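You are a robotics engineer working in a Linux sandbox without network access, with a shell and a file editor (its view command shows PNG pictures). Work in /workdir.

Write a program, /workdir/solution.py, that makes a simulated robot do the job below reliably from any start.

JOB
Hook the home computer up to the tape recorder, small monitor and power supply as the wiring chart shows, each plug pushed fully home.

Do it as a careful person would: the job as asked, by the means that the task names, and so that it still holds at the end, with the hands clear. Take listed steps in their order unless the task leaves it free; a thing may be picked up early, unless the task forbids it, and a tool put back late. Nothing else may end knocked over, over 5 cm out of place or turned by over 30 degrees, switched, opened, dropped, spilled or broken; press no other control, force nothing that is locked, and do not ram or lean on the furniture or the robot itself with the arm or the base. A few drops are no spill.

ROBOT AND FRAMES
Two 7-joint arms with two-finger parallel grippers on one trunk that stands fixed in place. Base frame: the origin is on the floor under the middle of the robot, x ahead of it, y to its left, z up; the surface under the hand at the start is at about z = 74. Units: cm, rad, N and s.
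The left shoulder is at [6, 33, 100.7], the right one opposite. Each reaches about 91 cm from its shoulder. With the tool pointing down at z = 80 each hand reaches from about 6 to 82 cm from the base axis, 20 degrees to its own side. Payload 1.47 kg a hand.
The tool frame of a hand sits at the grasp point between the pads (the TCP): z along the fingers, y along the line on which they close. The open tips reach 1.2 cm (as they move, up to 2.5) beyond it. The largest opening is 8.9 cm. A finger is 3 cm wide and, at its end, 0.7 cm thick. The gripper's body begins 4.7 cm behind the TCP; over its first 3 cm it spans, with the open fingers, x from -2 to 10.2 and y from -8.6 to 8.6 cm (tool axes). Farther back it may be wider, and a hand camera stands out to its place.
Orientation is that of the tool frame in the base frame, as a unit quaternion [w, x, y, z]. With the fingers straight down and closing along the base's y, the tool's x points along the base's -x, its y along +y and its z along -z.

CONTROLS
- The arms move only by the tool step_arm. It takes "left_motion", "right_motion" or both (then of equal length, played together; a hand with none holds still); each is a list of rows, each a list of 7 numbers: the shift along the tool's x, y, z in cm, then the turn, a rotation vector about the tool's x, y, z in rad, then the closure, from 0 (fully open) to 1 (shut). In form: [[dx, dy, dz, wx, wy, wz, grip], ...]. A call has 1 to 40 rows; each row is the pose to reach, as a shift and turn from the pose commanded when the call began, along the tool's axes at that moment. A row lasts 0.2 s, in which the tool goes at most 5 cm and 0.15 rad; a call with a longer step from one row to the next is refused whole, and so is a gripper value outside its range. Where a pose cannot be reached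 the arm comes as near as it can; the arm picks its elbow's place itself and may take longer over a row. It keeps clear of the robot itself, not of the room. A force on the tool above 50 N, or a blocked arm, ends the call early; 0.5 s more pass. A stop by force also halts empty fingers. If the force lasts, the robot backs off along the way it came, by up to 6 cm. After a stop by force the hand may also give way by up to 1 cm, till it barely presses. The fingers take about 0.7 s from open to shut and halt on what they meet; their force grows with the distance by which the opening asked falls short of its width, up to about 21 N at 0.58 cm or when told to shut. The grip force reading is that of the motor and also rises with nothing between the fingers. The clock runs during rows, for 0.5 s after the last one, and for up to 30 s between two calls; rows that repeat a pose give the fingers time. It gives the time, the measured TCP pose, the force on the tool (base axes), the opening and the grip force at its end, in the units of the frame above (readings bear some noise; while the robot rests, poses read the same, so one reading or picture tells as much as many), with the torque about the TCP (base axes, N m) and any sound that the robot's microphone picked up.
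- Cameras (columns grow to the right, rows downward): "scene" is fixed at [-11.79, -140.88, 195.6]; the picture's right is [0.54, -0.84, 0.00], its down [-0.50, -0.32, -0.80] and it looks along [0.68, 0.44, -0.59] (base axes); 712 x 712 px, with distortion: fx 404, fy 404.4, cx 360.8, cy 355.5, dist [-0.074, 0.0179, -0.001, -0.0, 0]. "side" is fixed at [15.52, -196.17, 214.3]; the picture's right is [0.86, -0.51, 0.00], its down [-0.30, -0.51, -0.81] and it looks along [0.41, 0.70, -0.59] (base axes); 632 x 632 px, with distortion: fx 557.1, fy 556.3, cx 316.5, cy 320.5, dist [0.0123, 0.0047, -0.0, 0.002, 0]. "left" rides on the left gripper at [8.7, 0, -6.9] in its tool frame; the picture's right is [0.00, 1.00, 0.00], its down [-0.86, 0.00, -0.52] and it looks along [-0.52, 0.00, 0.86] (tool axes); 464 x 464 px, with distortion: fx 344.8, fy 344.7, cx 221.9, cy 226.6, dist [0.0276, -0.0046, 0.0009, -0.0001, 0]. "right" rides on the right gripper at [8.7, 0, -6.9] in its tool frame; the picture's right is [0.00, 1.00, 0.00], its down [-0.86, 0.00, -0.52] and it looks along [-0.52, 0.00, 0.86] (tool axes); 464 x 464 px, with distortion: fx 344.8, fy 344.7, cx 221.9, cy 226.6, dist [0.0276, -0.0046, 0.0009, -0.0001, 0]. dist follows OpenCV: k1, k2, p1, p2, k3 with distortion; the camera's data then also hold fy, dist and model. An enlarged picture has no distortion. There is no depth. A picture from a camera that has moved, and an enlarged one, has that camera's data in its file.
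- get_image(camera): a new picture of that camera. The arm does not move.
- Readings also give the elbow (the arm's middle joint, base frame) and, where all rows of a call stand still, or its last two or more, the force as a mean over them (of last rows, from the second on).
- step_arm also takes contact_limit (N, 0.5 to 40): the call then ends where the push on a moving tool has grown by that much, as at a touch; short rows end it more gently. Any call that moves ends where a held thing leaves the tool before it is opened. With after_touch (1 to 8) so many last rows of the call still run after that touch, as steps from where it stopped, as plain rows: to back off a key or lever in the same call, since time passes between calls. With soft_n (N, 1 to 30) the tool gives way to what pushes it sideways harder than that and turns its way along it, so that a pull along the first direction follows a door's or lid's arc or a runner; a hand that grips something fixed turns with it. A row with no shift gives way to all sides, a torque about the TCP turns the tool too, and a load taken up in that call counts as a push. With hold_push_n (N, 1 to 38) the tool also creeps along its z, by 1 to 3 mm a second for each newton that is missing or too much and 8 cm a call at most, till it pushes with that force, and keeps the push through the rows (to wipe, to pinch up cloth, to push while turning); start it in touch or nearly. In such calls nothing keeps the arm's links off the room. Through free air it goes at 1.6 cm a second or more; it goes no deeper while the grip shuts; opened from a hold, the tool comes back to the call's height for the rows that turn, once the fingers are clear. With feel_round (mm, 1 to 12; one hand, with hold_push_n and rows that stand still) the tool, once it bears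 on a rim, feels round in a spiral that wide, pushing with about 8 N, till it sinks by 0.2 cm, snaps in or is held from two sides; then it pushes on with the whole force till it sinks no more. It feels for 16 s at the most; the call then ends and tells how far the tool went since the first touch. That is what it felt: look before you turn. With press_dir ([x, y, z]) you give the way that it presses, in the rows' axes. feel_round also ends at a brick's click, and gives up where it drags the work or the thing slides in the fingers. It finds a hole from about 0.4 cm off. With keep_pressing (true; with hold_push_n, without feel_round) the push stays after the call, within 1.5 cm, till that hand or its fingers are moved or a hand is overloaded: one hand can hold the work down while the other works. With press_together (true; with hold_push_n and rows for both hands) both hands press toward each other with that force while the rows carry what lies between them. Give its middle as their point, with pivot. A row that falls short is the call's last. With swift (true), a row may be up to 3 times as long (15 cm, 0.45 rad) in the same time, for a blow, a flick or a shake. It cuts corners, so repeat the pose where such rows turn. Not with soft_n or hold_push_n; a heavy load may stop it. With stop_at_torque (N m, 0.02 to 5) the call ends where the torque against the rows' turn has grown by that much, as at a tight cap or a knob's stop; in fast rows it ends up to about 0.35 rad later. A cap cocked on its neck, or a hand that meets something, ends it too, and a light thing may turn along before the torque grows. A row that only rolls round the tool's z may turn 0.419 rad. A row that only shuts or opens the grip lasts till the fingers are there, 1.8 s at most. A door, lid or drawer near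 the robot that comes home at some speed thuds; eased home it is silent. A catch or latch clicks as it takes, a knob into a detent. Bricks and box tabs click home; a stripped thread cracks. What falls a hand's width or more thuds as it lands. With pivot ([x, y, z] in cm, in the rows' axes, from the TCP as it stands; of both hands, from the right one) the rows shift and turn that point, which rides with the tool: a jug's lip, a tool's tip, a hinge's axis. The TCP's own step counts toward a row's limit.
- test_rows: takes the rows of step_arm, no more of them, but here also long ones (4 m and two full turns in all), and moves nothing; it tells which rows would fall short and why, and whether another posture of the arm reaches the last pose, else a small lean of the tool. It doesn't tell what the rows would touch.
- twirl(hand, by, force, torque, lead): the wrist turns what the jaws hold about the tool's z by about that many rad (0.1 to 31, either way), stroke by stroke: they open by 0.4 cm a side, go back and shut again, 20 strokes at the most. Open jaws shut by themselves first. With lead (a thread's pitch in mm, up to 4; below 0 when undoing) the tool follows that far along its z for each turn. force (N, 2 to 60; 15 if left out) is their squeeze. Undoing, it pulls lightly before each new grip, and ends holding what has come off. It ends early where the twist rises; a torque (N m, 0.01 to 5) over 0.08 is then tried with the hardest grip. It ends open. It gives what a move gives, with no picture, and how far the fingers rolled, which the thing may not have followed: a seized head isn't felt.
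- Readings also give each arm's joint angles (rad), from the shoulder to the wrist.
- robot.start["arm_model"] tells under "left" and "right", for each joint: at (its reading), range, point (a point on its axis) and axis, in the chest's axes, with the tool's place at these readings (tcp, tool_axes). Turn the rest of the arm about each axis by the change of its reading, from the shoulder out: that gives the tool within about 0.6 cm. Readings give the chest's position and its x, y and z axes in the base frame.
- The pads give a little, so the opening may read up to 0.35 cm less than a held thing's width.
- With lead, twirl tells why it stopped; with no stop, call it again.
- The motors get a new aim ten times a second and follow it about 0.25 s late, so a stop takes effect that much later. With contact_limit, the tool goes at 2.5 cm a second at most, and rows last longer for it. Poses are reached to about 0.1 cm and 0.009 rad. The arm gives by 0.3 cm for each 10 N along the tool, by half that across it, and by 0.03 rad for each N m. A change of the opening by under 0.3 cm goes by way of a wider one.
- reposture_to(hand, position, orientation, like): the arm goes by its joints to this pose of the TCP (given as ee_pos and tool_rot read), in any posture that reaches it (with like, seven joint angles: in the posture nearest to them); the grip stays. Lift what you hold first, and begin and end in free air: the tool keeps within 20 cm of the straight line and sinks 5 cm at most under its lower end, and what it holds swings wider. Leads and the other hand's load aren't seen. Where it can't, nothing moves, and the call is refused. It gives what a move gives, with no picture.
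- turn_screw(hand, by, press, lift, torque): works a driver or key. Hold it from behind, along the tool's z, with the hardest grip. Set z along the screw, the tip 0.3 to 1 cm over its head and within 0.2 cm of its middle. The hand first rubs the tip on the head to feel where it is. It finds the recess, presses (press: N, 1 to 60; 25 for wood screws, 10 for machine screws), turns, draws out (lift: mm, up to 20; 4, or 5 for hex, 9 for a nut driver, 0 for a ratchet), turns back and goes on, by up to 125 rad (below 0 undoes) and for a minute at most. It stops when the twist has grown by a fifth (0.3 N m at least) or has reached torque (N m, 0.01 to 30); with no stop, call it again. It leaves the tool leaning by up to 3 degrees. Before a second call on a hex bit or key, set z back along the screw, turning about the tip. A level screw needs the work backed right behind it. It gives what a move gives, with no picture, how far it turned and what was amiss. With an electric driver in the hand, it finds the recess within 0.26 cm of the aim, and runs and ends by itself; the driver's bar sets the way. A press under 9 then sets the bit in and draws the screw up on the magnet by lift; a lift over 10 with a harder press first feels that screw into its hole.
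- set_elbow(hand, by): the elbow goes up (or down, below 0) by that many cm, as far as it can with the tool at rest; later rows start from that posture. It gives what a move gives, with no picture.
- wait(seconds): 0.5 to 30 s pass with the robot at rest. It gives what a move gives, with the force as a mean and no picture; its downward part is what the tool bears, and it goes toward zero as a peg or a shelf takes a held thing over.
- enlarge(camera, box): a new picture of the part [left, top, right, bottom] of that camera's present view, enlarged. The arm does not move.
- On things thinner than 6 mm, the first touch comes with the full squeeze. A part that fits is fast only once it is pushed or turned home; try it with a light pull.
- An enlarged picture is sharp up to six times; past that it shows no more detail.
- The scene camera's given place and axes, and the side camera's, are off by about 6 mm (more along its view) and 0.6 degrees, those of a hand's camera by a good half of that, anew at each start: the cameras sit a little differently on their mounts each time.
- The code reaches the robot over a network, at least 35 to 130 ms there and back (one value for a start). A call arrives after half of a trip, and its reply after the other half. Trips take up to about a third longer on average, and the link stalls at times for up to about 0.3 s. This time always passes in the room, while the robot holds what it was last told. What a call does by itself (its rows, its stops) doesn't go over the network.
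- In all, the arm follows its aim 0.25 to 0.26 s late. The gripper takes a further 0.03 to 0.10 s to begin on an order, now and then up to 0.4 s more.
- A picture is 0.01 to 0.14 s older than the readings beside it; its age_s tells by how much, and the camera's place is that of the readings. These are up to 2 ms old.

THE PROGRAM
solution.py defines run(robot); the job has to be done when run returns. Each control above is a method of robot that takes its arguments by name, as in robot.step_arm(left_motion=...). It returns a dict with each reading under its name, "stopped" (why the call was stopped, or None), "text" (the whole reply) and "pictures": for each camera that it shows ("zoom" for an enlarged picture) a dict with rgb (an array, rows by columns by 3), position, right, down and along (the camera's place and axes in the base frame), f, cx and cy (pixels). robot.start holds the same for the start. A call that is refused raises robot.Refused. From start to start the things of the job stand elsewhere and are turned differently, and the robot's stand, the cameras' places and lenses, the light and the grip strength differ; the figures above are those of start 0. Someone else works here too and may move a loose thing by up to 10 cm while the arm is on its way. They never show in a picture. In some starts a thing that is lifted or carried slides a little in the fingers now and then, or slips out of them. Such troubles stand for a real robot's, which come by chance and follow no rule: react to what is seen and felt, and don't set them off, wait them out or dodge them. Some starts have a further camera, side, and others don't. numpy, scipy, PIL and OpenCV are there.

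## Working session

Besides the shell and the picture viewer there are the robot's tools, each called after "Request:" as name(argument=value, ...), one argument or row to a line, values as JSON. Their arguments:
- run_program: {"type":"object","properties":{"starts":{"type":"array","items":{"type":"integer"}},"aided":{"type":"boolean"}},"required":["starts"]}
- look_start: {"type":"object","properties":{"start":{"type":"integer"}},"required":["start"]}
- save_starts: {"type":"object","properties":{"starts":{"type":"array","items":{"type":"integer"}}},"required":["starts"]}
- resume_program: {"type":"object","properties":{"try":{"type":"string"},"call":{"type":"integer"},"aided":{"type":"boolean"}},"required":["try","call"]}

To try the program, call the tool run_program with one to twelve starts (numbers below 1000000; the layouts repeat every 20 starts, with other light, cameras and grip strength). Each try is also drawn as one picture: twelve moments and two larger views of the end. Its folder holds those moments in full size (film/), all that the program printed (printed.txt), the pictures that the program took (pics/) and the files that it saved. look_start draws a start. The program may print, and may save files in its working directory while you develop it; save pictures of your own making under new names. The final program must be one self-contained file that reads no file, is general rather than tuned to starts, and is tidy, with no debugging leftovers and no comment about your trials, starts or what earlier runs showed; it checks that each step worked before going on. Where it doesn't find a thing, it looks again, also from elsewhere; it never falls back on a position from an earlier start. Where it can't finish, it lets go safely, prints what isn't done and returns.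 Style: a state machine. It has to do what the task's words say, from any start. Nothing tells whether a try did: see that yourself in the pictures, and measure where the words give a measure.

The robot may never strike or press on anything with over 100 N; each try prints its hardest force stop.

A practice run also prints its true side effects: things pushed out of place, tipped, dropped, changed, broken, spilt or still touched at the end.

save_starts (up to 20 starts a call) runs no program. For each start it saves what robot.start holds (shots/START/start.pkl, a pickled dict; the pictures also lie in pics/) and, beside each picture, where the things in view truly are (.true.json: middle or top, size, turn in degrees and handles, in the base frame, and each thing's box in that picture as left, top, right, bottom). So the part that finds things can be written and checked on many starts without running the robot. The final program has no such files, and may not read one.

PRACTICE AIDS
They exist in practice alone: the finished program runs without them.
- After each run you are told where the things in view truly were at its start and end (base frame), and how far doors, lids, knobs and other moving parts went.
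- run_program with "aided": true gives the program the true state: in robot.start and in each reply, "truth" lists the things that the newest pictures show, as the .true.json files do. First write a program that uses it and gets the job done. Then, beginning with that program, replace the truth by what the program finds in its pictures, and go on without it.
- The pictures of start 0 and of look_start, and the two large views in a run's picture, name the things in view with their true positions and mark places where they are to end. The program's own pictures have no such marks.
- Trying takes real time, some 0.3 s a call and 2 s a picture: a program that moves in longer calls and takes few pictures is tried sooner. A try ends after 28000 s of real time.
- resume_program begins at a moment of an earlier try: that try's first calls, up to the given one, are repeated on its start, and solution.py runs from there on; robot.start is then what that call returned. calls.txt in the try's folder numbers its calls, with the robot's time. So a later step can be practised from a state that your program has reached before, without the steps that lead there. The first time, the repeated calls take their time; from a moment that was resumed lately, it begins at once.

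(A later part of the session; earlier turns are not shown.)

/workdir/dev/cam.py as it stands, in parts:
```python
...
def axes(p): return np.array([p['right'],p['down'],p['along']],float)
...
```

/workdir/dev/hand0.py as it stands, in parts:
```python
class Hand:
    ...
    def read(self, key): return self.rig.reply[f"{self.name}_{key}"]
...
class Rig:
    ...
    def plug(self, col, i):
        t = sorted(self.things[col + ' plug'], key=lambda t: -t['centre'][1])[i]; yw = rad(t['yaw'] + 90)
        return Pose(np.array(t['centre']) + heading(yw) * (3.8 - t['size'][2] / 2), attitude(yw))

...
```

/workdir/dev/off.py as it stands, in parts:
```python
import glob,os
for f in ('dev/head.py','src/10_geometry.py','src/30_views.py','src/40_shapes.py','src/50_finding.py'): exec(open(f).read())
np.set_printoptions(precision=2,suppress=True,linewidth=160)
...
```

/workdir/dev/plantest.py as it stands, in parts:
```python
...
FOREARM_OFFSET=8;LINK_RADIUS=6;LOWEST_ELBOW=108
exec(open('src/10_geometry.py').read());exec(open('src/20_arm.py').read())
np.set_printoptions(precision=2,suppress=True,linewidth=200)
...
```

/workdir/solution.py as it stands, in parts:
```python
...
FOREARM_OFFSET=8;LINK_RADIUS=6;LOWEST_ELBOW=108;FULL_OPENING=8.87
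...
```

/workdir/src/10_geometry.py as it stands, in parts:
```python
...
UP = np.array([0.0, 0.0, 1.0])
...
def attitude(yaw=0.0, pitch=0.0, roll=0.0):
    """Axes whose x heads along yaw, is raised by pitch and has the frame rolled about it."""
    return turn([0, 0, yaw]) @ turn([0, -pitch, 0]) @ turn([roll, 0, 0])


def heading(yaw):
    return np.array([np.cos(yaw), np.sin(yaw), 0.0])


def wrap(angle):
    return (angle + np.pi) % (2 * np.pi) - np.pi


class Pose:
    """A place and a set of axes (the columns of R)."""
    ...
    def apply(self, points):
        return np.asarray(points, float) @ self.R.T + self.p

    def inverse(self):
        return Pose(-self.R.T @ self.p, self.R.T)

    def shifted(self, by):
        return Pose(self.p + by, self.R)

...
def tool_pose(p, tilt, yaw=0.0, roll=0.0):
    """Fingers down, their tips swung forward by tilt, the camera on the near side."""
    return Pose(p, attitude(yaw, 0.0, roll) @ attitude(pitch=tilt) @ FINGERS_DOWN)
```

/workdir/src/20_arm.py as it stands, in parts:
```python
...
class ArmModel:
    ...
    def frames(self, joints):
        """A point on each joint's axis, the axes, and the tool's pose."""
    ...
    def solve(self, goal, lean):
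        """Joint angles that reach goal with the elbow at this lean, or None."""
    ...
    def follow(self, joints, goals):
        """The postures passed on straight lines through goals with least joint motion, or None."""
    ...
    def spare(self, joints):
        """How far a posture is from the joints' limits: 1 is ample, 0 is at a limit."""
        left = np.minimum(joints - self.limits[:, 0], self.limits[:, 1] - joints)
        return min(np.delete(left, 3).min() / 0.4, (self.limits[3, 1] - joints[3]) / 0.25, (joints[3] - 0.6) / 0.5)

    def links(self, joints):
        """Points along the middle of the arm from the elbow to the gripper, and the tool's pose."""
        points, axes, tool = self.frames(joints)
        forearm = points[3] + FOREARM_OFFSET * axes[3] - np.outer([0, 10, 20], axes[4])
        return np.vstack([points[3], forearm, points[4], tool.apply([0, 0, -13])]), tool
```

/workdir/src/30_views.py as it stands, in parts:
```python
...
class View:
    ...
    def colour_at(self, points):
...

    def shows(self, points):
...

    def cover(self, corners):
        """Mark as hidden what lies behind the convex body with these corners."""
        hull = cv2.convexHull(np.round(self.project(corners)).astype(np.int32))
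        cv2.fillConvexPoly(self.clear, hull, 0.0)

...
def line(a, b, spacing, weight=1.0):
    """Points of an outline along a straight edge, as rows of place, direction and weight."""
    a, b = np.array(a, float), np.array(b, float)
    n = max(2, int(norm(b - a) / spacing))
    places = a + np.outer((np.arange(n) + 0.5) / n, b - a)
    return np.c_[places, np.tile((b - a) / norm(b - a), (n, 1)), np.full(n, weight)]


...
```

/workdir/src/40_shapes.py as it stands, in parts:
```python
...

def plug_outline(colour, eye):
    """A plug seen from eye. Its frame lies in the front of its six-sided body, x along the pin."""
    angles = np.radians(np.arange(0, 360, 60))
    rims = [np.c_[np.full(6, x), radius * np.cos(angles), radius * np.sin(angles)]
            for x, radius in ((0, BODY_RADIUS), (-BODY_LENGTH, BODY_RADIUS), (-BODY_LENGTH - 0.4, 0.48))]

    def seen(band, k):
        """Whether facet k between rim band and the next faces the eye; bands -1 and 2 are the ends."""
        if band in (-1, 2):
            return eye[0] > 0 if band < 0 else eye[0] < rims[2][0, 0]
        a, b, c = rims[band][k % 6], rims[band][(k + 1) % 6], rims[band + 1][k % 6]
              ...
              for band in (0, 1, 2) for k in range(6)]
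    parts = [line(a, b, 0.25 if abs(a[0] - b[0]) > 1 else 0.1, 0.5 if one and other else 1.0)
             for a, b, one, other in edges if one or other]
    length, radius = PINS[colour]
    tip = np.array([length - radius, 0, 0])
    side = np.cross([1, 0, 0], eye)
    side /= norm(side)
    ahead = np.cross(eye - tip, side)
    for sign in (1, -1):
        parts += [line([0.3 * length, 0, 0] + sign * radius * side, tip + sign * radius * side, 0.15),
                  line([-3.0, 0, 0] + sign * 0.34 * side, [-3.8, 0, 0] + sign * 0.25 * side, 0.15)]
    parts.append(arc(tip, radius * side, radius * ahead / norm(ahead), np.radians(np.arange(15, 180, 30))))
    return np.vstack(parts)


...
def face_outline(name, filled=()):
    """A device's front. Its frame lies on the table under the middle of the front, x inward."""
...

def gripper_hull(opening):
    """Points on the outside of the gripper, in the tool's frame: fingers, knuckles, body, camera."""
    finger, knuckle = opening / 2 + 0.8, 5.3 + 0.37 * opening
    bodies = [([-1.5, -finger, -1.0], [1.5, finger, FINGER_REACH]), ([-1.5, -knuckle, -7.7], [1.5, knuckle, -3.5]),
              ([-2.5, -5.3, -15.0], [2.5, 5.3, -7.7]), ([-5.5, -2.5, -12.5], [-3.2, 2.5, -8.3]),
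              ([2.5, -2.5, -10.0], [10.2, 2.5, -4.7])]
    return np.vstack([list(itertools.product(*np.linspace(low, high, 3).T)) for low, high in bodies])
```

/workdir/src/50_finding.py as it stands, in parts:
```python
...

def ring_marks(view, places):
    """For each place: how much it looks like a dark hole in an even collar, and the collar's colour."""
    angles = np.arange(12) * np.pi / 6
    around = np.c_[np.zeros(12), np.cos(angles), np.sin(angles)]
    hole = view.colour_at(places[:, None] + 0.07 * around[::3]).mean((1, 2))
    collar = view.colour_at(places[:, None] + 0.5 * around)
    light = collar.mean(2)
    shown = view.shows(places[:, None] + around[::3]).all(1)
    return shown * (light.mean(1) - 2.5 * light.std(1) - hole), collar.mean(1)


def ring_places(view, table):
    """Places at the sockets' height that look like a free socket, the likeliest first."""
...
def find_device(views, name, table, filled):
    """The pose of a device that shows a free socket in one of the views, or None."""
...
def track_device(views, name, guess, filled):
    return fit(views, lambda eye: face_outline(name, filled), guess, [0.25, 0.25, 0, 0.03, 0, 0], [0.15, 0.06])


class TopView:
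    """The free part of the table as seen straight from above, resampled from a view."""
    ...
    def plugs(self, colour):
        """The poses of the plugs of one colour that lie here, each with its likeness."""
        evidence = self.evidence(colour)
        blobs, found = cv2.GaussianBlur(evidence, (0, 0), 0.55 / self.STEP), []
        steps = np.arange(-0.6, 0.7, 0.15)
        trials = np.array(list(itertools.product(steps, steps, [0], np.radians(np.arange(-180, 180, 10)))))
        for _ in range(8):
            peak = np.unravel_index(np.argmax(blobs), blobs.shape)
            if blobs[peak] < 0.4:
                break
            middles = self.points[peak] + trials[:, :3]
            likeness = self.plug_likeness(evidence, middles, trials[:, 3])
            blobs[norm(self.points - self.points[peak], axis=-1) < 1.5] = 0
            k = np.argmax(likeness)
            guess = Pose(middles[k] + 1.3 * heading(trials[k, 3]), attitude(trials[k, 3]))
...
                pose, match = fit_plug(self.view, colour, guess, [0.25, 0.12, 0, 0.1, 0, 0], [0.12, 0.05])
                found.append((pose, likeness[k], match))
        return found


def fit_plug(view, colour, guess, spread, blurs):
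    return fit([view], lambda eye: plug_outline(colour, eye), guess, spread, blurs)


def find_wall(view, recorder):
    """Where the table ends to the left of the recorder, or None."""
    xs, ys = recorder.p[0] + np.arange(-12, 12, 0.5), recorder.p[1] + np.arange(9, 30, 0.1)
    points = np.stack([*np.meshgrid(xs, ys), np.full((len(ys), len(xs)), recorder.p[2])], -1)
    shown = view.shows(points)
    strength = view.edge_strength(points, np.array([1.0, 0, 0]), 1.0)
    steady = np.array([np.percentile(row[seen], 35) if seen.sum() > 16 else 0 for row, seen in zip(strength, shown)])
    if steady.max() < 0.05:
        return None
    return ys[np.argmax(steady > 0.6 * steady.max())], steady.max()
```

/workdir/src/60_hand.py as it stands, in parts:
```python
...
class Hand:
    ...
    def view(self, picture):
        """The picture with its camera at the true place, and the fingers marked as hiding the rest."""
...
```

```bash
cd /workdir && python3 - <<'E'
s=open('src/20_arm.py').read()
s=s.replace("forearm = points[3] + FOREARM_OFFSET * axes[3] - np.outer([0, 10, 20], axes[4])","forearm = points[3] + self.side * (FOREARM_OFFSET * axes[3] - np.outer([0, 10, 20], axes[4]))")
open('src/20_arm.py','w').write(s)
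s=open('src/50_finding.py').read()
s=s.replace('''            if likeness[k] > 0.2 and all(norm(guess.p - other.p) > 1.2 for other, *_ in found):
                pose, match = fit_plug(self.view, colour, guess, [0.25, 0.12, 0, 0.1, 0, 0], [0.12, 0.05])
                found.append((pose, likeness[k], match))
        return found
''','''            if likeness[k] > 0.2 and self.shows_plug(guess):
                pose, match = fit_plug(self.view, colour, guess, [0.25, 0.12, 0, 0.1, 0, 0], [0.12, 0.05])
                if match > 0.2:
                    found.append(Sighting(pose, likeness[k] + 2 * match))
        found.sort(key=lambda seen: -seen.quality)
        return [seen for k, seen in enumerate(found) if not any(same_plug(seen.pose, other.pose) for other in found[:k])]

    def shows_plug(self, pose):
        return self.view.shows(pose.apply([[x, 0, 0] for x in (2, 0, -2.8, -5)])).all()
''').replace('''"""The poses of the plugs of one colour that lie here, each with its likeness."""''','''"""The plugs of one colour that lie here, the plainest first."""''')
s=s.replace('''def ring_marks(''','''Sighting = namedtuple("Sighting", "pose quality")


def same_plug(one, other):
    return norm(one.apply([-1.4, 0, 0]) - other.apply([-1.4, 0, 0])) < 1.3


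def ring_marks(''',1)
s=s.replace("    return ys[np.argmax(steady > 0.6 * steady.max())], steady.max()","    return ys[np.argmax(steady > 0.6 * steady.max())] + 1.2").replace('"""Where the table ends to the left of the recorder, or None."""','"""Where the wall stands that the table ends at, to the left of the recorder, or None."""').replace("if steady.max() < 0.05:","if steady.max() < 0.1:")
s+='''def find_ring(view, socket):
    """The place of the free socket that shows nearest to where it is expected, or None."""
    places = [place for place in ring_places(view, socket.p[2] - SOCKET_HEIGHT) if norm(place - socket.p) < 2.0]
    guess = Pose(places[0] if places else socket.p, socket.R)
    pose, match = fit([view], ring_outline, guess, [0.2, 0.12, 0, 0, 0, 0], [0.08, 0.03, 0.015])
    return pose.p if ring_marks(view, pose.p[None])[0][0] > 0.1 and match > 0.12 else None


def colour_share(view, plug, colour):
    """The part of a plug's upper side that has the lead's colour."""
    spots = plug.apply([[x, y, 0.6] for x in np.linspace(-2.2, -0.3, 6) for y in (-0.25, 0, 0.25)])
    red, green, blue = view.colour_at(spots).T
    plain = np.maximum(np.abs(red - green), np.abs(green - blue)) < 0.4
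    return np.mean({"red": red - green > 0.35, "yellow": (green - blue > 0.35) & (red > green),
                    "white": plain & (green > np.log(110)), "black": plain & (green < np.log(150))}[colour])


'''
open('src/50_finding.py','w').write(s)
s=open('src/40_shapes.py').read()
s=s.replace('''def plug_outline(colour, eye):
    """A plug seen from eye. Its frame lies in the front of its six-sided body, x along the pin."""''','''def plug_outline(colour, eye, with_pin=True):
    """A plug seen from eye. Its frame lies in the front of its six-sided body, x along the pin."""''')
s=s.replace('''    for sign in (1, -1):
        parts += [line([0.3 * length, 0, 0] + sign * radius * side, tip + sign * radius * side, 0.15),
                  line([-3.0, 0, 0] + sign * 0.34 * side, [-3.8, 0, 0] + sign * 0.25 * side, 0.15)]
    parts.append(arc(tip, radius * side, radius * ahead / norm(ahead), np.radians(np.arange(15, 180, 30))))
''','''    parts += [line([-3.0, 0, 0] + 0.34 * out, [-3.8, 0, 0] + 0.25 * out, 0.15) for out in (side, -side)]
    if with_pin:
        parts += [line([0.3 * length, 0, 0] + radius * out, tip + radius * out, 0.15) for out in (side, -side)]
        parts.append(arc(tip, radius * side, radius * ahead / norm(ahead), radians(np.arange(15, 180, 30))))
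''')
open('src/40_shapes.py','w').write(s)
s=open('src/50_finding.py').read()
s=s.replace('''def fit_plug(view, colour, guess, spread, blurs):
    return fit([view], lambda eye: plug_outline(colour, eye), guess, spread, blurs)''','''def fit_plug(view, colour, guess, spread, blurs, with_pin=True):
    return fit([view], lambda eye: plug_outline(colour, eye, with_pin), guess, spread, blurs)''')
open('src/50_finding.py','w').write(s)
E
sed -i 's/np\.radians/radians/g' src/[1-6]*.py
cat > src/70_scene.py <<'E'
# --------------------------------------------------------------------------- what is known of the table

class Scene:
    """The devices, the loose plugs and the filled sockets as last seen."""

    def __init__(self):
        self.table, self.wall = ROUGH_TABLE_HEIGHT, None
        self.devices, self.filled = {}, set()
        self.plugs = {colour: [] for colour in PINS}

    def socket(self, link):
        return self.devices[link.device] @ Pose([0, SOCKETS[link.device][link.label], SOCKET_HEIGHT], np.eye(3))

    def filled_labels(self, name):
        return [link.label for link in self.filled if link.device == name]

    def row(self):
        """Roughly the middle of the computer's front, judged from the devices found; None if none is."""
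        beside = {"computer": 0.0, "recorder": 24.0, "monitor": -38.0}
        return next((self.devices[name].p - [0, y, 0] for name, y in beside.items() if name in self.devices), None)

    def obstacles(self):
        """Boxes (frame, low corner, high corner) round the devices, the supply and the plugs in place."""
        boxes = [(pose, [0, -DEVICES[name][0] / 2, 0], [DEVICES[name][1], DEVICES[name][0] / 2, DEVICES[name][2] + 0.2])
                 for name, pose in self.devices.items()]
        if "computer" in self.devices:
            boxes.append((self.devices["computer"], [0.5, -27, 0], [22, -16.5, 9]))
        if "monitor" in self.devices:
            boxes.append((self.devices["monitor"], [-1.5, -10, 1], [0, -4, 5]))
        return boxes + [(self.socket(link), [-4, -0.7, -0.7], [0, 0.7, 0.7]) for link in self.filled]

    def gap(self, points):
        """The least distance from these points to the wall and the obstacles; negative inside them."""
        gaps = [np.inf if self.wall is None else self.wall - points[:, 1].max()]
        for pose, low, high in self.obstacles():
            local = pose.inverse().apply(points)
            gaps.append(np.maximum(low - local, local - high).max(1).min())
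        return min(gaps)

    def is_free(self, points):
        """Which points lie on the open table in front of the devices."""
        free = points[..., 1] < (np.inf if self.wall is None else self.wall - 0.5)
        for name, pose in self.devices.items():
            local = pose.inverse().apply(points)
            free &= (local[..., 0] < -0.6) | (np.abs(local[..., 1]) > DEVICES[name][0] / 2 + 9)
        return free

    def note_devices(self, views, names=DEVICES):
        """Bring the devices' poses up to date where these views show their fronts."""
        for name in names:
            filled, known = self.filled_labels(name), self.devices.get(name)
            if known is not None:
                front = known.apply(face_outline(name, filled)[:, :3])
                if max(view.shows(front).sum() for view in views) < 45:
                    continue
                pose, match = track_device(views, name, known, filled)
                if match > 0.27 and self._rings_show(views, name, pose):
                    self.devices[name] = pose
                    continue
            pose, match = find_device(views, name, self.table, filled)
            if match > 0.3 and self._rings_show(views, name, pose):
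                self.devices[name] = pose

    def _rings_show(self, views, name, pose):
        """Whether most of the free sockets in view are seen where this pose puts them."""
        seen = []
        for label, y in SOCKETS[name].items():
            spots = pose.apply([[0, y + dy, SOCKET_HEIGHT + dz] for dy in (0, -0.12, 0.12) for dz in (0, -0.12, 0.12)])
            showing = [view for view in views if view.shows(spots + [0, 0.7, 0]).all() and view.shows(spots - [0, 0.7, 0]).all()]
            if showing and label not in self.filled_labels(name):
                seen.append(max(ring_marks(view, spots)[0].max() for view in showing) > 0.05)
        return not seen or np.mean(seen) > 0.6

    def note_wall(self, view):
        if "recorder" in self.devices:
            self.wall = find_wall(view, self.devices["recorder"]) or self.wall

    def note_plugs(self, view, colours):
        """Replace what was known of loose plugs in the part of the table that this view shows."""
        for link in self.filled:
            view.cover(self.socket(link).apply(box([-4, -0.8, -0.7], [0, 0.8, 0.7])))
        top = TopView(view, self.table + AXIS_HEIGHT, self.is_free)
        for colour in colours:
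            seen = top.plugs(colour)
            kept = [old for old in self.plugs[colour]
                    if not top.shows_plug(old.pose) and not any(same_plug(old.pose, new.pose) for new in seen)]
            self.plugs[colour] = sorted(seen + kept, key=lambda plug: -plug.quality)

    def forget_plug(self, colour, pose):
        self.plugs[colour] = [plug for plug in self.plugs[colour] if not same_plug(plug.pose, pose)]


E
cat > src/80_planning.py <<'E'
# --------------------------------------------------------------------------- grips and postures

class Grip(namedtuple("Grip", "tilt yaw roll opening ahead")):
    """How the fingers meet a lying plug; ahead is how far its body's front stands out before them."""

    def tool(self):
        """The tool's pose in the plug's frame, with the lowest corner of the tips just over the table."""
        behind = self.ahead + FINGER_HALF_WIDTH * np.cos(self.tilt) + FINGER_REACH * np.sin(self.tilt)
        level = tool_pose([-1.4, 0, 0] + (1.4 - behind) * heading(self.yaw), self.tilt, self.yaw, self.roll)
        up = attitude(self.yaw, 0, self.roll)[:, 2]
        lowest = level.apply(fingertips(self.opening))[:, 2].min()
        return level.shifted(up * (0.08 - AXIS_HEIGHT - lowest) / up[2])

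    def held(self):
        """The plug's pose in the tool's frame once the pads have turned it their way."""
        return self.tool().inverse() @ Pose([-1.4, 0, 0] + 1.4 * heading(self.yaw), attitude(self.yaw, 0, self.roll))


Plan = namedtuple("Plan", "hand grip lean direct")
LEANS = radians([-55, -42, -28, -12, 10, 25])
HOVER, HIGH = 9.0, 16.0


def grips_for(link):
    """Grips with which a plug can go straight into this socket, the best first.

    The monitor is tall, so there the hand leans back further to keep the gripper's body off it.
    """
    tilt, ahead = (radians(21), 0.25) if link.device == "monitor" else (radians(14), 0.35)
    return [Grip(tilt, radians(yaw), 0.0, 2.5 + abs(yaw) / 45, ahead) for yaw in (0, 12, -12, 24, -24)]


def rescue_grips():
    """Grips that only serve to lay an awkwardly lying plug somewhere better."""
    return [Grip(radians(tilt), radians(yaw + about), radians(roll), 2.2 + abs(yaw) / 35, -0.2)
            for roll in (0, 8, -8, 15, -15) for yaw in (0, 15, -15, 35, -35)
            for tilt in (14, 25, 0) for about in (0, 180)]


class Planner:
    """Chooses hands, grips and postures that keep off the joints' limits, the wall and the devices."""

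    def __init__(self, scene, hands):
        self.scene, self.hands = scene, hands

    def other(self, hand):
        return next(other for other in self.hands if other is not hand)

    def home(self, hand):
        """Where the wrist has room to turn right round."""
        return tool_pose([34, 25 * hand.side, self.scene.table + 33], radians(8))

    def parking(self, hand):
        y = -34 if hand.side < 0 else 33 if self.scene.wall is None else min(self.scene.wall - 16, 40)
        return tool_pose([32, y, self.scene.table + 34], radians(8), radians(-10 * hand.side))

    def clearance(self, hand, joints):
        """The least distance of the arm and its gripper from the wall, the things and the table."""
        links, tool = hand.arm.links(joints)
        hull = tool.apply(gripper_hull(hand.opening))
        return min(self.scene.gap(links) - LINK_RADIUS, self.scene.gap(hull), hull[:, 2].min() - self.scene.table - 5)

    def room(self, hand, postures):
        """How easy the tightest posture is: 1 is ample, 0 is at a joint's limit or too near something."""
        if postures is None:
            return -np.inf
        least = 1.0
        for joints in postures:
            links = hand.arm.links(joints)[0]
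            least = min(least, hand.arm.spare(joints), (links[0, 2] - LOWEST_ELBOW) / 5,
                        (self.scene.gap(links[:4]) - LINK_RADIUS - 1.5) / 5, (self.scene.gap(links[4:]) - LINK_RADIUS - 0.3) / 2)
        return least

    def posture(self, hand, goal):
        """Joint angles for a pose in free air: with room, and near those that the arm has."""
        postures = [joints for joints in (hand.arm.solve(goal, lean) for lean in LEANS) if joints is not None]
        return max(postures, default=None,
                   key=lambda joints: min(self.room(hand, [joints]), 0.6) - 0.1 * norm(joints - hand.joints))

    def route(self, hand, goal, joints):
        """The stops (pose, posture) on a way to goal by the joints that keeps clear of things, or None."""
        home = self.home(hand)
        leans = [hand.arm.lean(hand.arm.frames(posture)[0]) for posture in (hand.joints, joints)]
        stops = [(home, posture) for posture in (hand.arm.solve(home, lean) for lean in leans) if posture is not None]
        best, best_way = -np.inf, None
        for way in ([], stops[:1], stops[1:], stops):
            postures = [hand.joints] + [posture for _, posture in way] + [joints]
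            passed = np.vstack([np.linspace(a, b, 14)[1:] for a, b in zip(postures, postures[1:])])[:-1]
            least = min(3.0, *(self.clearance(hand, posture) for posture in passed)) - 0.2 * len(way)
            if least > best:
                best, best_way = least, way + [(goal, joints)]
        return best_way if best > 0 else None

    def laying_place(self, link):
        """Where a plug can lie handily in front of its socket."""
        socket = self.scene.socket(link)
        others = [plug.pose.apply([-1.4, 0, 0]) for plugs in self.scene.plugs.values() for plug in plugs]
        places = [Pose(socket.apply([-x, y, AXIS_HEIGHT - SOCKET_HEIGHT]), socket.R) for x in (8, 11, 6) for y in (0, -3, 3)]
        return max(places, key=lambda place: min(4.0, self.scene.gap(place.p[None]) / 2.2,
                                                 *(norm(place.apply([-1.4, 0, 0]) - other) for other in others)))

    def plan(self, link, plug, barred):
        """The best way to take a lying plug to its socket, else to a better place; None if there is none."""
        socket, place = self.scene.socket(link), self.laying_place(link)
        for direct, grips in ((True, grips_for(link)), (False, rescue_grips())):
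            best, best_plan, tried = 0.05, None, 0
            for grip in grips:
                start = plug @ grip.tool()
                if abs(start.R[1, 1]) < 0.25 or start.R[1, 1] < 0 or tried >= 8 \
                        or self.scene.gap(start.apply(gripper_hull(grip.opening))) < 0.8:
                    continue
                tried += 1
                if direct:
                    end = socket @ grip.held().inverse()
                    path = [end.shifted(-5 * socket.R[:, 0] + 2 * UP), end.shifted(socket.R[:, 0]), end.shifted([-4, 0, 9])]
                else:
                    end = self.laying_pose(place, plug, grip)
                    path = [end.shifted(4 * UP), end, end.shifted(HOVER * UP)]
                for hand, lean in itertools.product(self.hands, LEANS):
                    across = max(-hand.side * (pose.p[1] - 6) for pose in (start, end))
                    bonus = 1 - 0.6 * abs(np.sin(grip.yaw)) - abs(grip.roll) - 0.03 * max(across, 0)
                    if bonus <= best or (hand.name, lean) in barred:
                        continue
                    joints = hand.arm.solve(start.shifted(HIGH * UP), lean)
                    if joints is not None and self.room(hand, [joints]) > 0:
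                        room = self.room(hand, hand.arm.follow(joints, [start, start.shifted(4 * UP), *path]))
                        if room * bonus > best:
                            best, best_plan = room * bonus, Plan(hand, grip, lean, direct)
            if best_plan:
                return best_plan
        return None

    @staticmethod
    def laying_pose(place, plug, grip):
        """The tool's pose that lays a plug at place, turned toward its way as far as the wrist may."""
        start = plug @ grip.tool()
        yaw = wrap(plug.yaw + grip.yaw)
        wanted = wrap(place.yaw - yaw) if np.cos(grip.yaw) > 0 else np.clip(wrap(place.yaw - yaw - np.pi), -1.0 - yaw, 1.0 - yaw)
        middle = Pose(plug.apply([-1.4, 0, 0]), np.eye(3))
        return Pose(place.apply([-1.4, 0, 0]), attitude(wanted)) @ middle.inverse() @ start


E
python3 - <<'E'
s=open('/workdir/src/40_shapes.py').read()
s=s.replace('''def gripper_hull(''','''def fingertips(opening):
    """The outer corners of the fingers' ends, in the tool's frame."""
    return box([-FINGER_HALF_WIDTH, -opening / 2 - 0.8, FINGER_REACH], [FINGER_HALF_WIDTH, opening / 2 + 0.8, FINGER_REACH])


def gripper_hull(''')
open('/workdir/src/40_shapes.py','w').write(s)
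E
```

```text
(no output)
```

```bash
cd /workdir && wc -l src/*.py && cat src/00_head.py src/10_geometry.py src/20_arm.py
```

```text
   48 src/00_head.py
   67 src/10_geometry.py
   82 src/20_arm.py
  129 src/30_views.py
   86 src/40_shapes.py
  185 src/50_finding.py
  117 src/60_hand.py
   92 src/70_scene.py
  142 src/80_planning.py
  948 total
"""Wires the home computer to the tape recorder, the monitor and the power supply.

The hand cameras find the devices and the plugs by fitting their outlines to the pictures. Each plug
is gripped from above and behind, shown to the camera together with its socket, and pushed in by
small corrected steps till it snaps home. Units are cm, rad and N.
"""
import itertools
from collections import Counter, namedtuple
from enum import Enum, auto

import cv2
import numpy as np
from numpy import radians
from numpy.linalg import norm
from scipy.spatial.transform import Rotation

# The wiring chart, in the order of the work: the power goes in last.
Link = namedtuple("Link", "colour device label")
CHART = [Link("white", "recorder", "EAR"), Link("white", "computer", "EAR"),
         Link("red", "recorder", "MIC"), Link("red", "computer", "MIC"),
         Link("yellow", "computer", "VIDEO"), Link("yellow", "monitor", "VIDEO"),
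         Link("black", "computer", "POWER")]

# The devices: width, depth and height, and how far left of the front's middle each socket lies.
DEVICES = {"recorder": (14.0, 21.5, 6.0), "computer": (30.0, 20.5, 6.0), "monitor": (21.0, 21.0, 21.0)}
SOCKETS = {"recorder": {"MIC": 3.0, "EAR": -3.0},
           "computer": {"EAR": 10.5, "MIC": 3.5, "VIDEO": -3.5, "POWER": -10.5},
           "monitor": {"VIDEO": 6.0}}
SOCKET_HEIGHT = 3.0
RING_RADIUS = 0.75

# The plugs: length and radius of each pin, and the six-sided body that they share.
PINS = {"white": (1.4, 0.175), "red": (1.4, 0.175), "yellow": (1.0, 0.225), "black": (1.0, 0.275)}
BODY_RADIUS = 0.7
BODY_LENGTH = 2.4
AXIS_HEIGHT = 0.6

# The robot.
ROUGH_TABLE_HEIGHT = 74.0
WORK_AREA = ((15.0, -50.0), (85.0, 65.0))
FULL_OPENING = 8.87
FINGER_REACH = 2.5
FINGER_HALF_WIDTH = 1.5
FOREARM_OFFSET = 8.0
LINK_RADIUS = 6.0
LOWEST_ELBOW = 108.0


# --------------------------------------------------------------------------- geometry

UP = np.array([0.0, 0.0, 1.0])
FINGERS_DOWN = np.diag([-1.0, 1.0, -1.0])


def turn(vector):
    """Rotation matrix of a rotation vector."""
    return cv2.Rodrigues(np.asarray(vector, float))[0]


def turn_vector(matrix):
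    return Rotation.from_matrix(matrix).as_rotvec()


def attitude(yaw=0.0, pitch=0.0, roll=0.0):
    """Axes whose x heads along yaw, is raised by pitch and has the frame rolled about it."""
    return turn([0, 0, yaw]) @ turn([0, -pitch, 0]) @ turn([roll, 0, 0])


def heading(yaw):
    return np.array([np.cos(yaw), np.sin(yaw), 0.0])


def wrap(angle):
    return (angle + np.pi) % (2 * np.pi) - np.pi


class Pose:
    """A place and a set of axes (the columns of R)."""

    def __init__(self, p, R):
        self.p, self.R = np.array(p, float), np.array(R, float)

    def __matmul__(self, other):
        return Pose(self.apply(other.p), self.R @ other.R)

    def apply(self, points):
        return np.asarray(points, float) @ self.R.T + self.p

    def inverse(self):
        return Pose(-self.R.T @ self.p, self.R.T)

    def shifted(self, by):
        return Pose(self.p + by, self.R)

    def line_to(self, goal, stride, swing=0.12):
        """Evenly spaced poses up to goal, at most stride (cm) and swing (rad) apart."""
        spin = turn_vector(self.R.T @ goal.R)
        n = int(max(1, np.ceil(norm(goal.p - self.p) / stride), np.ceil(norm(spin) / swing)))
        return [Pose(self.p + (goal.p - self.p) * k / n, self.R @ turn(spin * k / n))
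                for k in range(1, n + 1)]

    @property
    def yaw(self):
        return np.arctan2(self.R[1, 0], self.R[0, 0])

    @property
    def pitch(self):
        return np.arcsin(np.clip(self.R[2, 0], -1, 1))


def tool_pose(p, tilt, yaw=0.0, roll=0.0):
    """Fingers down, their tips swung forward by tilt, the camera on the near side."""
    return Pose(p, attitude(yaw, 0.0, roll) @ attitude(pitch=tilt) @ FINGERS_DOWN)


# --------------------------------------------------------------------------- arm model

class ArmModel:
    """Kinematics of one arm, to foresee its joint limits and where its links will be."""

    def __init__(self, model, chest, side):
        self.side = side
        self.zero = np.array(model["at"])
        self.limits = np.array(model["range"])
        self.points = chest.apply(model["point"])
        axes = np.array(model["axis"]) @ chest.R.T
        self.axes = axes / norm(axes, axis=1, keepdims=True)
        self.tool = chest @ Pose(model["tcp"], np.array(model["tool_axes"]).T)

    def frames(self, joints):
        """A point on each joint's axis, the axes, and the tool's pose."""
        points, axes = np.empty((7, 3)), np.empty((7, 3))
        R, p = np.eye(3), np.zeros(3)
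        for i in range(7):
            points[i], axes[i] = R @ self.points[i] + p, R @ self.axes[i]
            R = R @ turn(self.axes[i] * (joints[i] - self.zero[i]))
            p = points[i] - R @ self.points[i]
        return points, axes, Pose(p, R) @ self.tool

    @staticmethod
    def lean(points):
        """Angle of the elbow out of the upright plane through shoulder and wrist, left positive."""
        reach, elbow = points[4] - points[0], points[3] - points[0]
        left = np.cross(UP, reach)
        return np.arctan2(elbow @ left * norm(reach), elbow @ np.cross(reach, left))

    def _linearise(self, joints, goal):
        points, axes, tool = self.frames(joints)
        jacobian = np.vstack([np.cross(axes, tool.p - points).T / 100, axes.T])
        miss = np.r_[(goal.p - tool.p) / 100, cv2.Rodrigues(goal.R @ tool.R.T)[0].ravel()]
        return jacobian, miss, points, axes

    def solve(self, goal, lean):
        """Joint angles that reach goal with the elbow at this lean, or None."""
        inward = -self.side * np.sign(lean)
        joints = np.array([-0.9 * inward, -0.6, 0.9 * inward, 2.3, 0.6 * inward, 0.8, 2.8 * inward])
        for _ in range(40):
            jacobian, miss, points, axes = self._linearise(joints, goal)
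            now, slope = self.lean(points), np.zeros(7)
            for i in range(4):
                moved = points.copy()
                moved[i + 1:] += 1e-4 * np.cross(axes[i], points[i + 1:] - points[i])
                slope[i] = wrap(self.lean(moved) - now) / 1e-4
            jacobian, miss = np.vstack([jacobian, 0.3 * slope]), np.r_[miss, 0.3 * wrap(lean - now)]
            if norm(miss) < 2e-4:
                return wrap(joints - self.limits.mean(1)) + self.limits.mean(1)
            step = np.linalg.solve(jacobian.T @ jacobian + 1e-5 * np.eye(7), jacobian.T @ miss)
            joints += step * min(1.0, 0.4 / np.abs(step).max())
        return None

    def follow(self, joints, goals):
        """The postures passed on straight lines through goals with least joint motion, or None."""
        postures, here = [np.array(joints, float)], self.frames(joints)[2]
        for goal in goals:
            for pose in here.line_to(goal, 2.5):
                joints = postures[-1].copy()
                for _ in range(3):
                    jacobian, miss = self._linearise(joints, pose)[:2]
                    joints += jacobian.T @ np.linalg.solve(jacobian @ jacobian.T + 1e-5 * np.eye(6), miss)
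                if norm(miss) > 0.01:
                    return None
                postures.append(joints)
            here = goal
        return postures

    def spare(self, joints):
        """How far a posture is from the joints' limits: 1 is ample, 0 is at a limit."""
        left = np.minimum(joints - self.limits[:, 0], self.limits[:, 1] - joints)
        return min(np.delete(left, 3).min() / 0.4, (self.limits[3, 1] - joints[3]) / 0.25, (joints[3] - 0.6) / 0.5)

    def links(self, joints):
        """Points along the middle of the arm from the elbow to the gripper, and the tool's pose."""
        points, axes, tool = self.frames(joints)
        forearm = points[3] + self.side * (FOREARM_OFFSET * axes[3] - np.outer([0, 10, 20], axes[4]))
        return np.vstack([points[3], forearm, points[4], tool.apply([0, 0, -13])]), tool
```

```bash
cd /workdir && cat src/30_views.py src/40_shapes.py
```

```text
# --------------------------------------------------------------------------- pictures

def pick(image, pixels):
    """The image's values at these (column, row) places; zero outside it."""
    grid = pixels.reshape(-1, pixels.shape[-2], 2).astype(np.float32)
    return cv2.remap(image, grid, None, cv2.INTER_LINEAR).reshape(pixels.shape[:-1] + image.shape[2:])


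class View:
    """A picture, freed of distortion and held as log colours, with the camera that took it."""

    def __init__(self, picture):
        self.camera = Pose(picture["position"], np.array([picture[k] for k in ("right", "down", "along")]).T)
        self.focal, self.centre = picture["f"], np.array([picture["cx"], picture["cy"]])
        rgb = np.asarray(picture["rgb"], np.float32)
        if "dist" in picture:
            given, ideal = (np.array([[self.focal, 0, self.centre[0]], [0, fy, self.centre[1]], [0, 0, 1]])
                            for fy in (picture.get("fy", self.focal), self.focal))
            maps = cv2.initUndistortRectifyMap(given, np.array(picture["dist"], float), None, ideal,
                                               rgb.shape[1::-1], cv2.CV_32FC1)
            rgb = cv2.remap(rgb, *maps, cv2.INTER_CUBIC, borderMode=cv2.BORDER_REPLICATE)
        self.colours = np.log(np.maximum(rgb, 0) + 10)
        self.clear = np.ones(rgb.shape[:2], np.float32)
        self._slopes = {}

    def project(self, points):
        seen = (np.asarray(points, float) - self.camera.p) @ self.camera.R
        return self.focal * seen[..., :2] / np.maximum(seen[..., 2:], 0.1) + self.centre

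    def at_height(self, pixels, z):
        """Where the rays through these pixels meet the level plane at z."""
        flat = (np.asarray(pixels, float) - self.centre) / self.focal
        rays = np.concatenate([flat, np.ones_like(flat[..., :1])], -1) @ self.camera.R.T
        return self.camera.p + rays * (z - self.camera.p[2]) / np.minimum(rays[..., 2:], -1e-3)

    def scale(self, point):
        """Pixels to the centimetre at this point."""
        return self.focal / max((point - self.camera.p) @ self.camera.R[:, 2], 1.0)

    def colour_at(self, points):
        return pick(self.colours, self.project(points))

    def shows(self, points):
        return pick(self.clear, self.project(points)) > 0.99

    def cover(self, corners):
        """Mark as hidden what lies behind the convex body with these corners."""
        hull = cv2.convexHull(np.round(self.project(corners)).astype(np.int32))
        cv2.fillConvexPoly(self.clear, hull, 0.0)

    def edge_strength(self, points, directions, blur):
        """From 0 to 1: how plainly an edge runs through each point in its direction."""
        sigma = max(0.7, round(blur, 1))
        if sigma not in self._slopes:
            smooth = cv2.GaussianBlur(self.colours, (0, 0), sigma)
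            self._slopes[sigma] = [cv2.Sobel(smooth, cv2.CV_32F, dx, 1 - dx) * (sigma + 0.5) / 8 for dx in (1, 0)]
        pixels = self.project(points)
        way = self.project(points + 0.01 * directions) - pixels
        way /= norm(way, axis=-1, keepdims=True) + 1e-9
        sx, sy = (pick(slope, pixels) for slope in self._slopes[sigma])
        across = norm(sx * way[..., 1:] - sy * way[..., :1], axis=-1)
        along = norm(sx * way[..., :1] + sy * way[..., 1:], axis=-1)
        strength = np.maximum(across - along, 0)
        return strength / (strength + 0.25)


def line(a, b, spacing, weight=1.0):
    """Points of an outline along a straight edge, as rows of place, direction and weight."""
    a, b = np.array(a, float), np.array(b, float)
    n = max(2, int(norm(b - a) / spacing))
    places = a + np.outer((np.arange(n) + 0.5) / n, b - a)
    return np.c_[places, np.tile((b - a) / norm(b - a), (n, 1)), np.full(n, weight)]


def arc(centre, u, v, angles, weight=1.0):
    """Points of an outline along a circle with the radii u and v."""
    cos, sin = np.cos(angles)[:, None], np.sin(angles)[:, None]
    u, v = np.array(u, float), np.array(v, float)
    return np.c_[centre + cos * u + sin * v, (cos * v - sin * u) / norm(u), np.full(len(angles), weight)]


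def box(low, high):
    return np.array(list(itertools.product(*zip(low, high))), float)


def fit(views, outline, guess, spread, blurs):
    """The pose near guess at which an outline lies best on the edges in the views, and how well.

    outline(eye) gives the edges seen from a place in the thing's own frame. spread is the leeway in
    x, y, z, yaw, pitch and roll, and blurs (cm) lead the search from coarse to fine.
    """
    spread = np.array(spread, float)
    free = np.flatnonzero(spread)
    random = np.random.default_rng(0)

    def poses(trials):
        values = np.zeros((len(trials), 6))
        values[:, free] = trials * spread[free]
        turns = Rotation.from_euler("ZYX", values[:, 3:] * [1, -1, 1]).as_matrix()
        return guess.apply(values[:, :3]), guess.R @ turns

    def match(trials, parts, blur):
        places, axes = poses(trials)
        total, weight = np.zeros(len(trials)), 1e-9
        for view, edges in parts:
            points = places[:, None] + edges[:, :3] @ axes.transpose(0, 2, 1)
            directions = edges[:, 3:6] @ axes.transpose(0, 2, 1)
            total += view.edge_strength(points, directions, blur * view.scale(guess.p)) @ edges[:, 6]
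            weight += edges[:, 6].sum()
        return total / weight

    mean, scatter, pose, parts = np.zeros(len(free)), np.eye(len(free)), guess, []
    for blur in blurs:
        parts = [(view, outline(pose.inverse().apply(view.camera.p))) for view in views]
        parts = [(view, edges[view.shows(pose.apply(edges[:, :3]))]) for view, edges in parts]
        parts = [(view, edges) for view, edges in parts if len(edges) >= 8]
        if not parts:
            return guess, 0.0
        for _ in range(2 + len(free)):
            trials = random.multivariate_normal(mean, scatter, 60 + 40 * len(free))
            merit = match(trials, parts, blur) - 0.004 * (trials ** 2).sum(1)
            best = trials[np.argsort(-merit)[:len(trials) // 8]]
            scatter = (best - mean).T @ (best - mean) / len(best) + 1e-5 * np.eye(len(free))
            mean = best.mean(0)
        scatter *= 3
        pose = Pose(*(value[0] for value in poses(mean[None])))
    return pose, float(match(mean[None], parts, blurs[-1])[0])


# --------------------------------------------------------------------------- shapes

def finger_outline(_eye):
    """The tips of the fully open fingers, in the tool's frame."""
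    return np.vstack([part for side in (1, -1) for part in (
        line([1.5, side * 5.26, -0.45], [1.5, side * 5.26, 0.95], 0.15),
        line([1.5, side * 5.16, 1.05], [1.5, side * 4.66, 1.05], 0.06),
        line([1.2, side * 4.46, 1.0], [-1.1, side * 4.46, 1.0], 0.25),
        line([-1.38, side * 4.46, 0.6], [-1.38, side * 4.46, -1.6], 0.2))])


def plug_outline(colour, eye, with_pin=True):
    """A plug seen from eye. Its frame lies in the front of its six-sided body, x along the pin."""
    angles = radians(np.arange(0, 360, 60))
    rims = [np.c_[np.full(6, x), radius * np.cos(angles), radius * np.sin(angles)]
            for x, radius in ((0, BODY_RADIUS), (-BODY_LENGTH, BODY_RADIUS), (-BODY_LENGTH - 0.4, 0.48))]

    def seen(band, k):
        """Whether facet k between rim band and the next faces the eye; bands -1 and 2 are the ends."""
        if band in (-1, 2):
            return eye[0] > 0 if band < 0 else eye[0] < rims[2][0, 0]
        a, b, c = rims[band][k % 6], rims[band][(k + 1) % 6], rims[band + 1][k % 6]
        return np.cross(c - a, b - a) @ (eye - a) > 0

    edges = [(rims[band][k], rims[band + 1][k], seen(band, k - 1), seen(band, k))
             for band in (0, 1) for k in range(6)]
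    edges += [(rims[band][k], rims[band][(k + 1) % 6], seen(band - 1, k), seen(band, k))
              for band in (0, 1, 2) for k in range(6)]
    parts = [line(a, b, 0.25 if abs(a[0] - b[0]) > 1 else 0.1, 0.5 if one and other else 1.0)
             for a, b, one, other in edges if one or other]
    length, radius = PINS[colour]
    tip = np.array([length - radius, 0, 0])
    side = np.cross([1, 0, 0], eye)
    side /= norm(side)
    ahead = np.cross(eye - tip, side)
    parts += [line([-3.0, 0, 0] + 0.34 * out, [-3.8, 0, 0] + 0.25 * out, 0.15) for out in (side, -side)]
    if with_pin:
        parts += [line([0.3 * length, 0, 0] + radius * out, tip + radius * out, 0.15) for out in (side, -side)]
        parts.append(arc(tip, radius * side, radius * ahead / norm(ahead), radians(np.arange(15, 180, 30))))
    return np.vstack(parts)


def ring_outline(_eye=None):
    """The collar of a socket, in the socket's frame."""
    return arc(np.zeros(3), [0, RING_RADIUS, 0], [0, 0, RING_RADIUS], radians(np.arange(0, 360, 12)))


def face_outline(name, filled=()):
    """A device's front. Its frame lies on the table under the middle of the front, x inward."""
    width, _, height = DEVICES[name]
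    side, low, high = width / 2 - 0.1, 0.4, height - 0.35
    parts = [line([0, -side + 0.5, z], [0, side - 0.5, z], 0.6) for z in (low, high)]
    parts += [line([0.1, y, low + 0.4], [0.1, y, high - 0.3], 0.4) for y in (-side, side)]
    if name == "monitor":
        corners = [[0, y, z] for y, z in ((-8.9, 6.5), (8.9, 6.5), (8.9, 19.6), (-8.9, 19.6))]
        parts += [line(corners[k - 1], corners[k], 0.6) for k in range(4)]
    for label, y in SOCKETS[name].items():
        if label not in filled:
            parts += [arc([0, y, SOCKET_HEIGHT], [0, radius, 0], [0, 0, radius], np.arange(8) * np.pi / 4)
                      for radius in (0.27, RING_RADIUS)]
    return np.vstack(parts)


def finger_corners(opening):
    """For each finger, the corners of two bodies that enclose it and its linkage, in the tool's frame."""
    tip = 2.6 - 1.4 * (opening / FULL_OPENING) ** 3
    inner = opening / 2 - 0.15
    return [np.vstack(body) * [1, side, 1] for side in (1, -1) for body in (
        [box([-1.6, inner, tip - 4.5], [1.6, inner + 1.3, tip])],
        [box([-1.6, inner, tip - 4.5], [1.6, inner + 2.0, tip - 2.8]), box([-1.6, 1.5, -5], [1.6, inner + 5, -4])])]


def fingertips(opening):
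    """The outer corners of the fingers' ends, in the tool's frame."""
    return box([-FINGER_HALF_WIDTH, -opening / 2 - 0.8, FINGER_REACH], [FINGER_HALF_WIDTH, opening / 2 + 0.8, FINGER_REACH])


def gripper_hull(opening):
    """Points on the outside of the gripper, in the tool's frame: fingers, knuckles, body, camera."""
    finger, knuckle = opening / 2 + 0.8, 5.3 + 0.37 * opening
    bodies = [([-1.5, -finger, -1.0], [1.5, finger, FINGER_REACH]), ([-1.5, -knuckle, -7.7], [1.5, knuckle, -3.5]),
              ([-2.5, -5.3, -15.0], [2.5, 5.3, -7.7]), ([-5.5, -2.5, -12.5], [-3.2, 2.5, -8.3]),
              ([2.5, -2.5, -10.0], [10.2, 2.5, -4.7])]
    return np.vstack([list(itertools.product(*np.linspace(low, high, 3).T)) for low, high in bodies])
```

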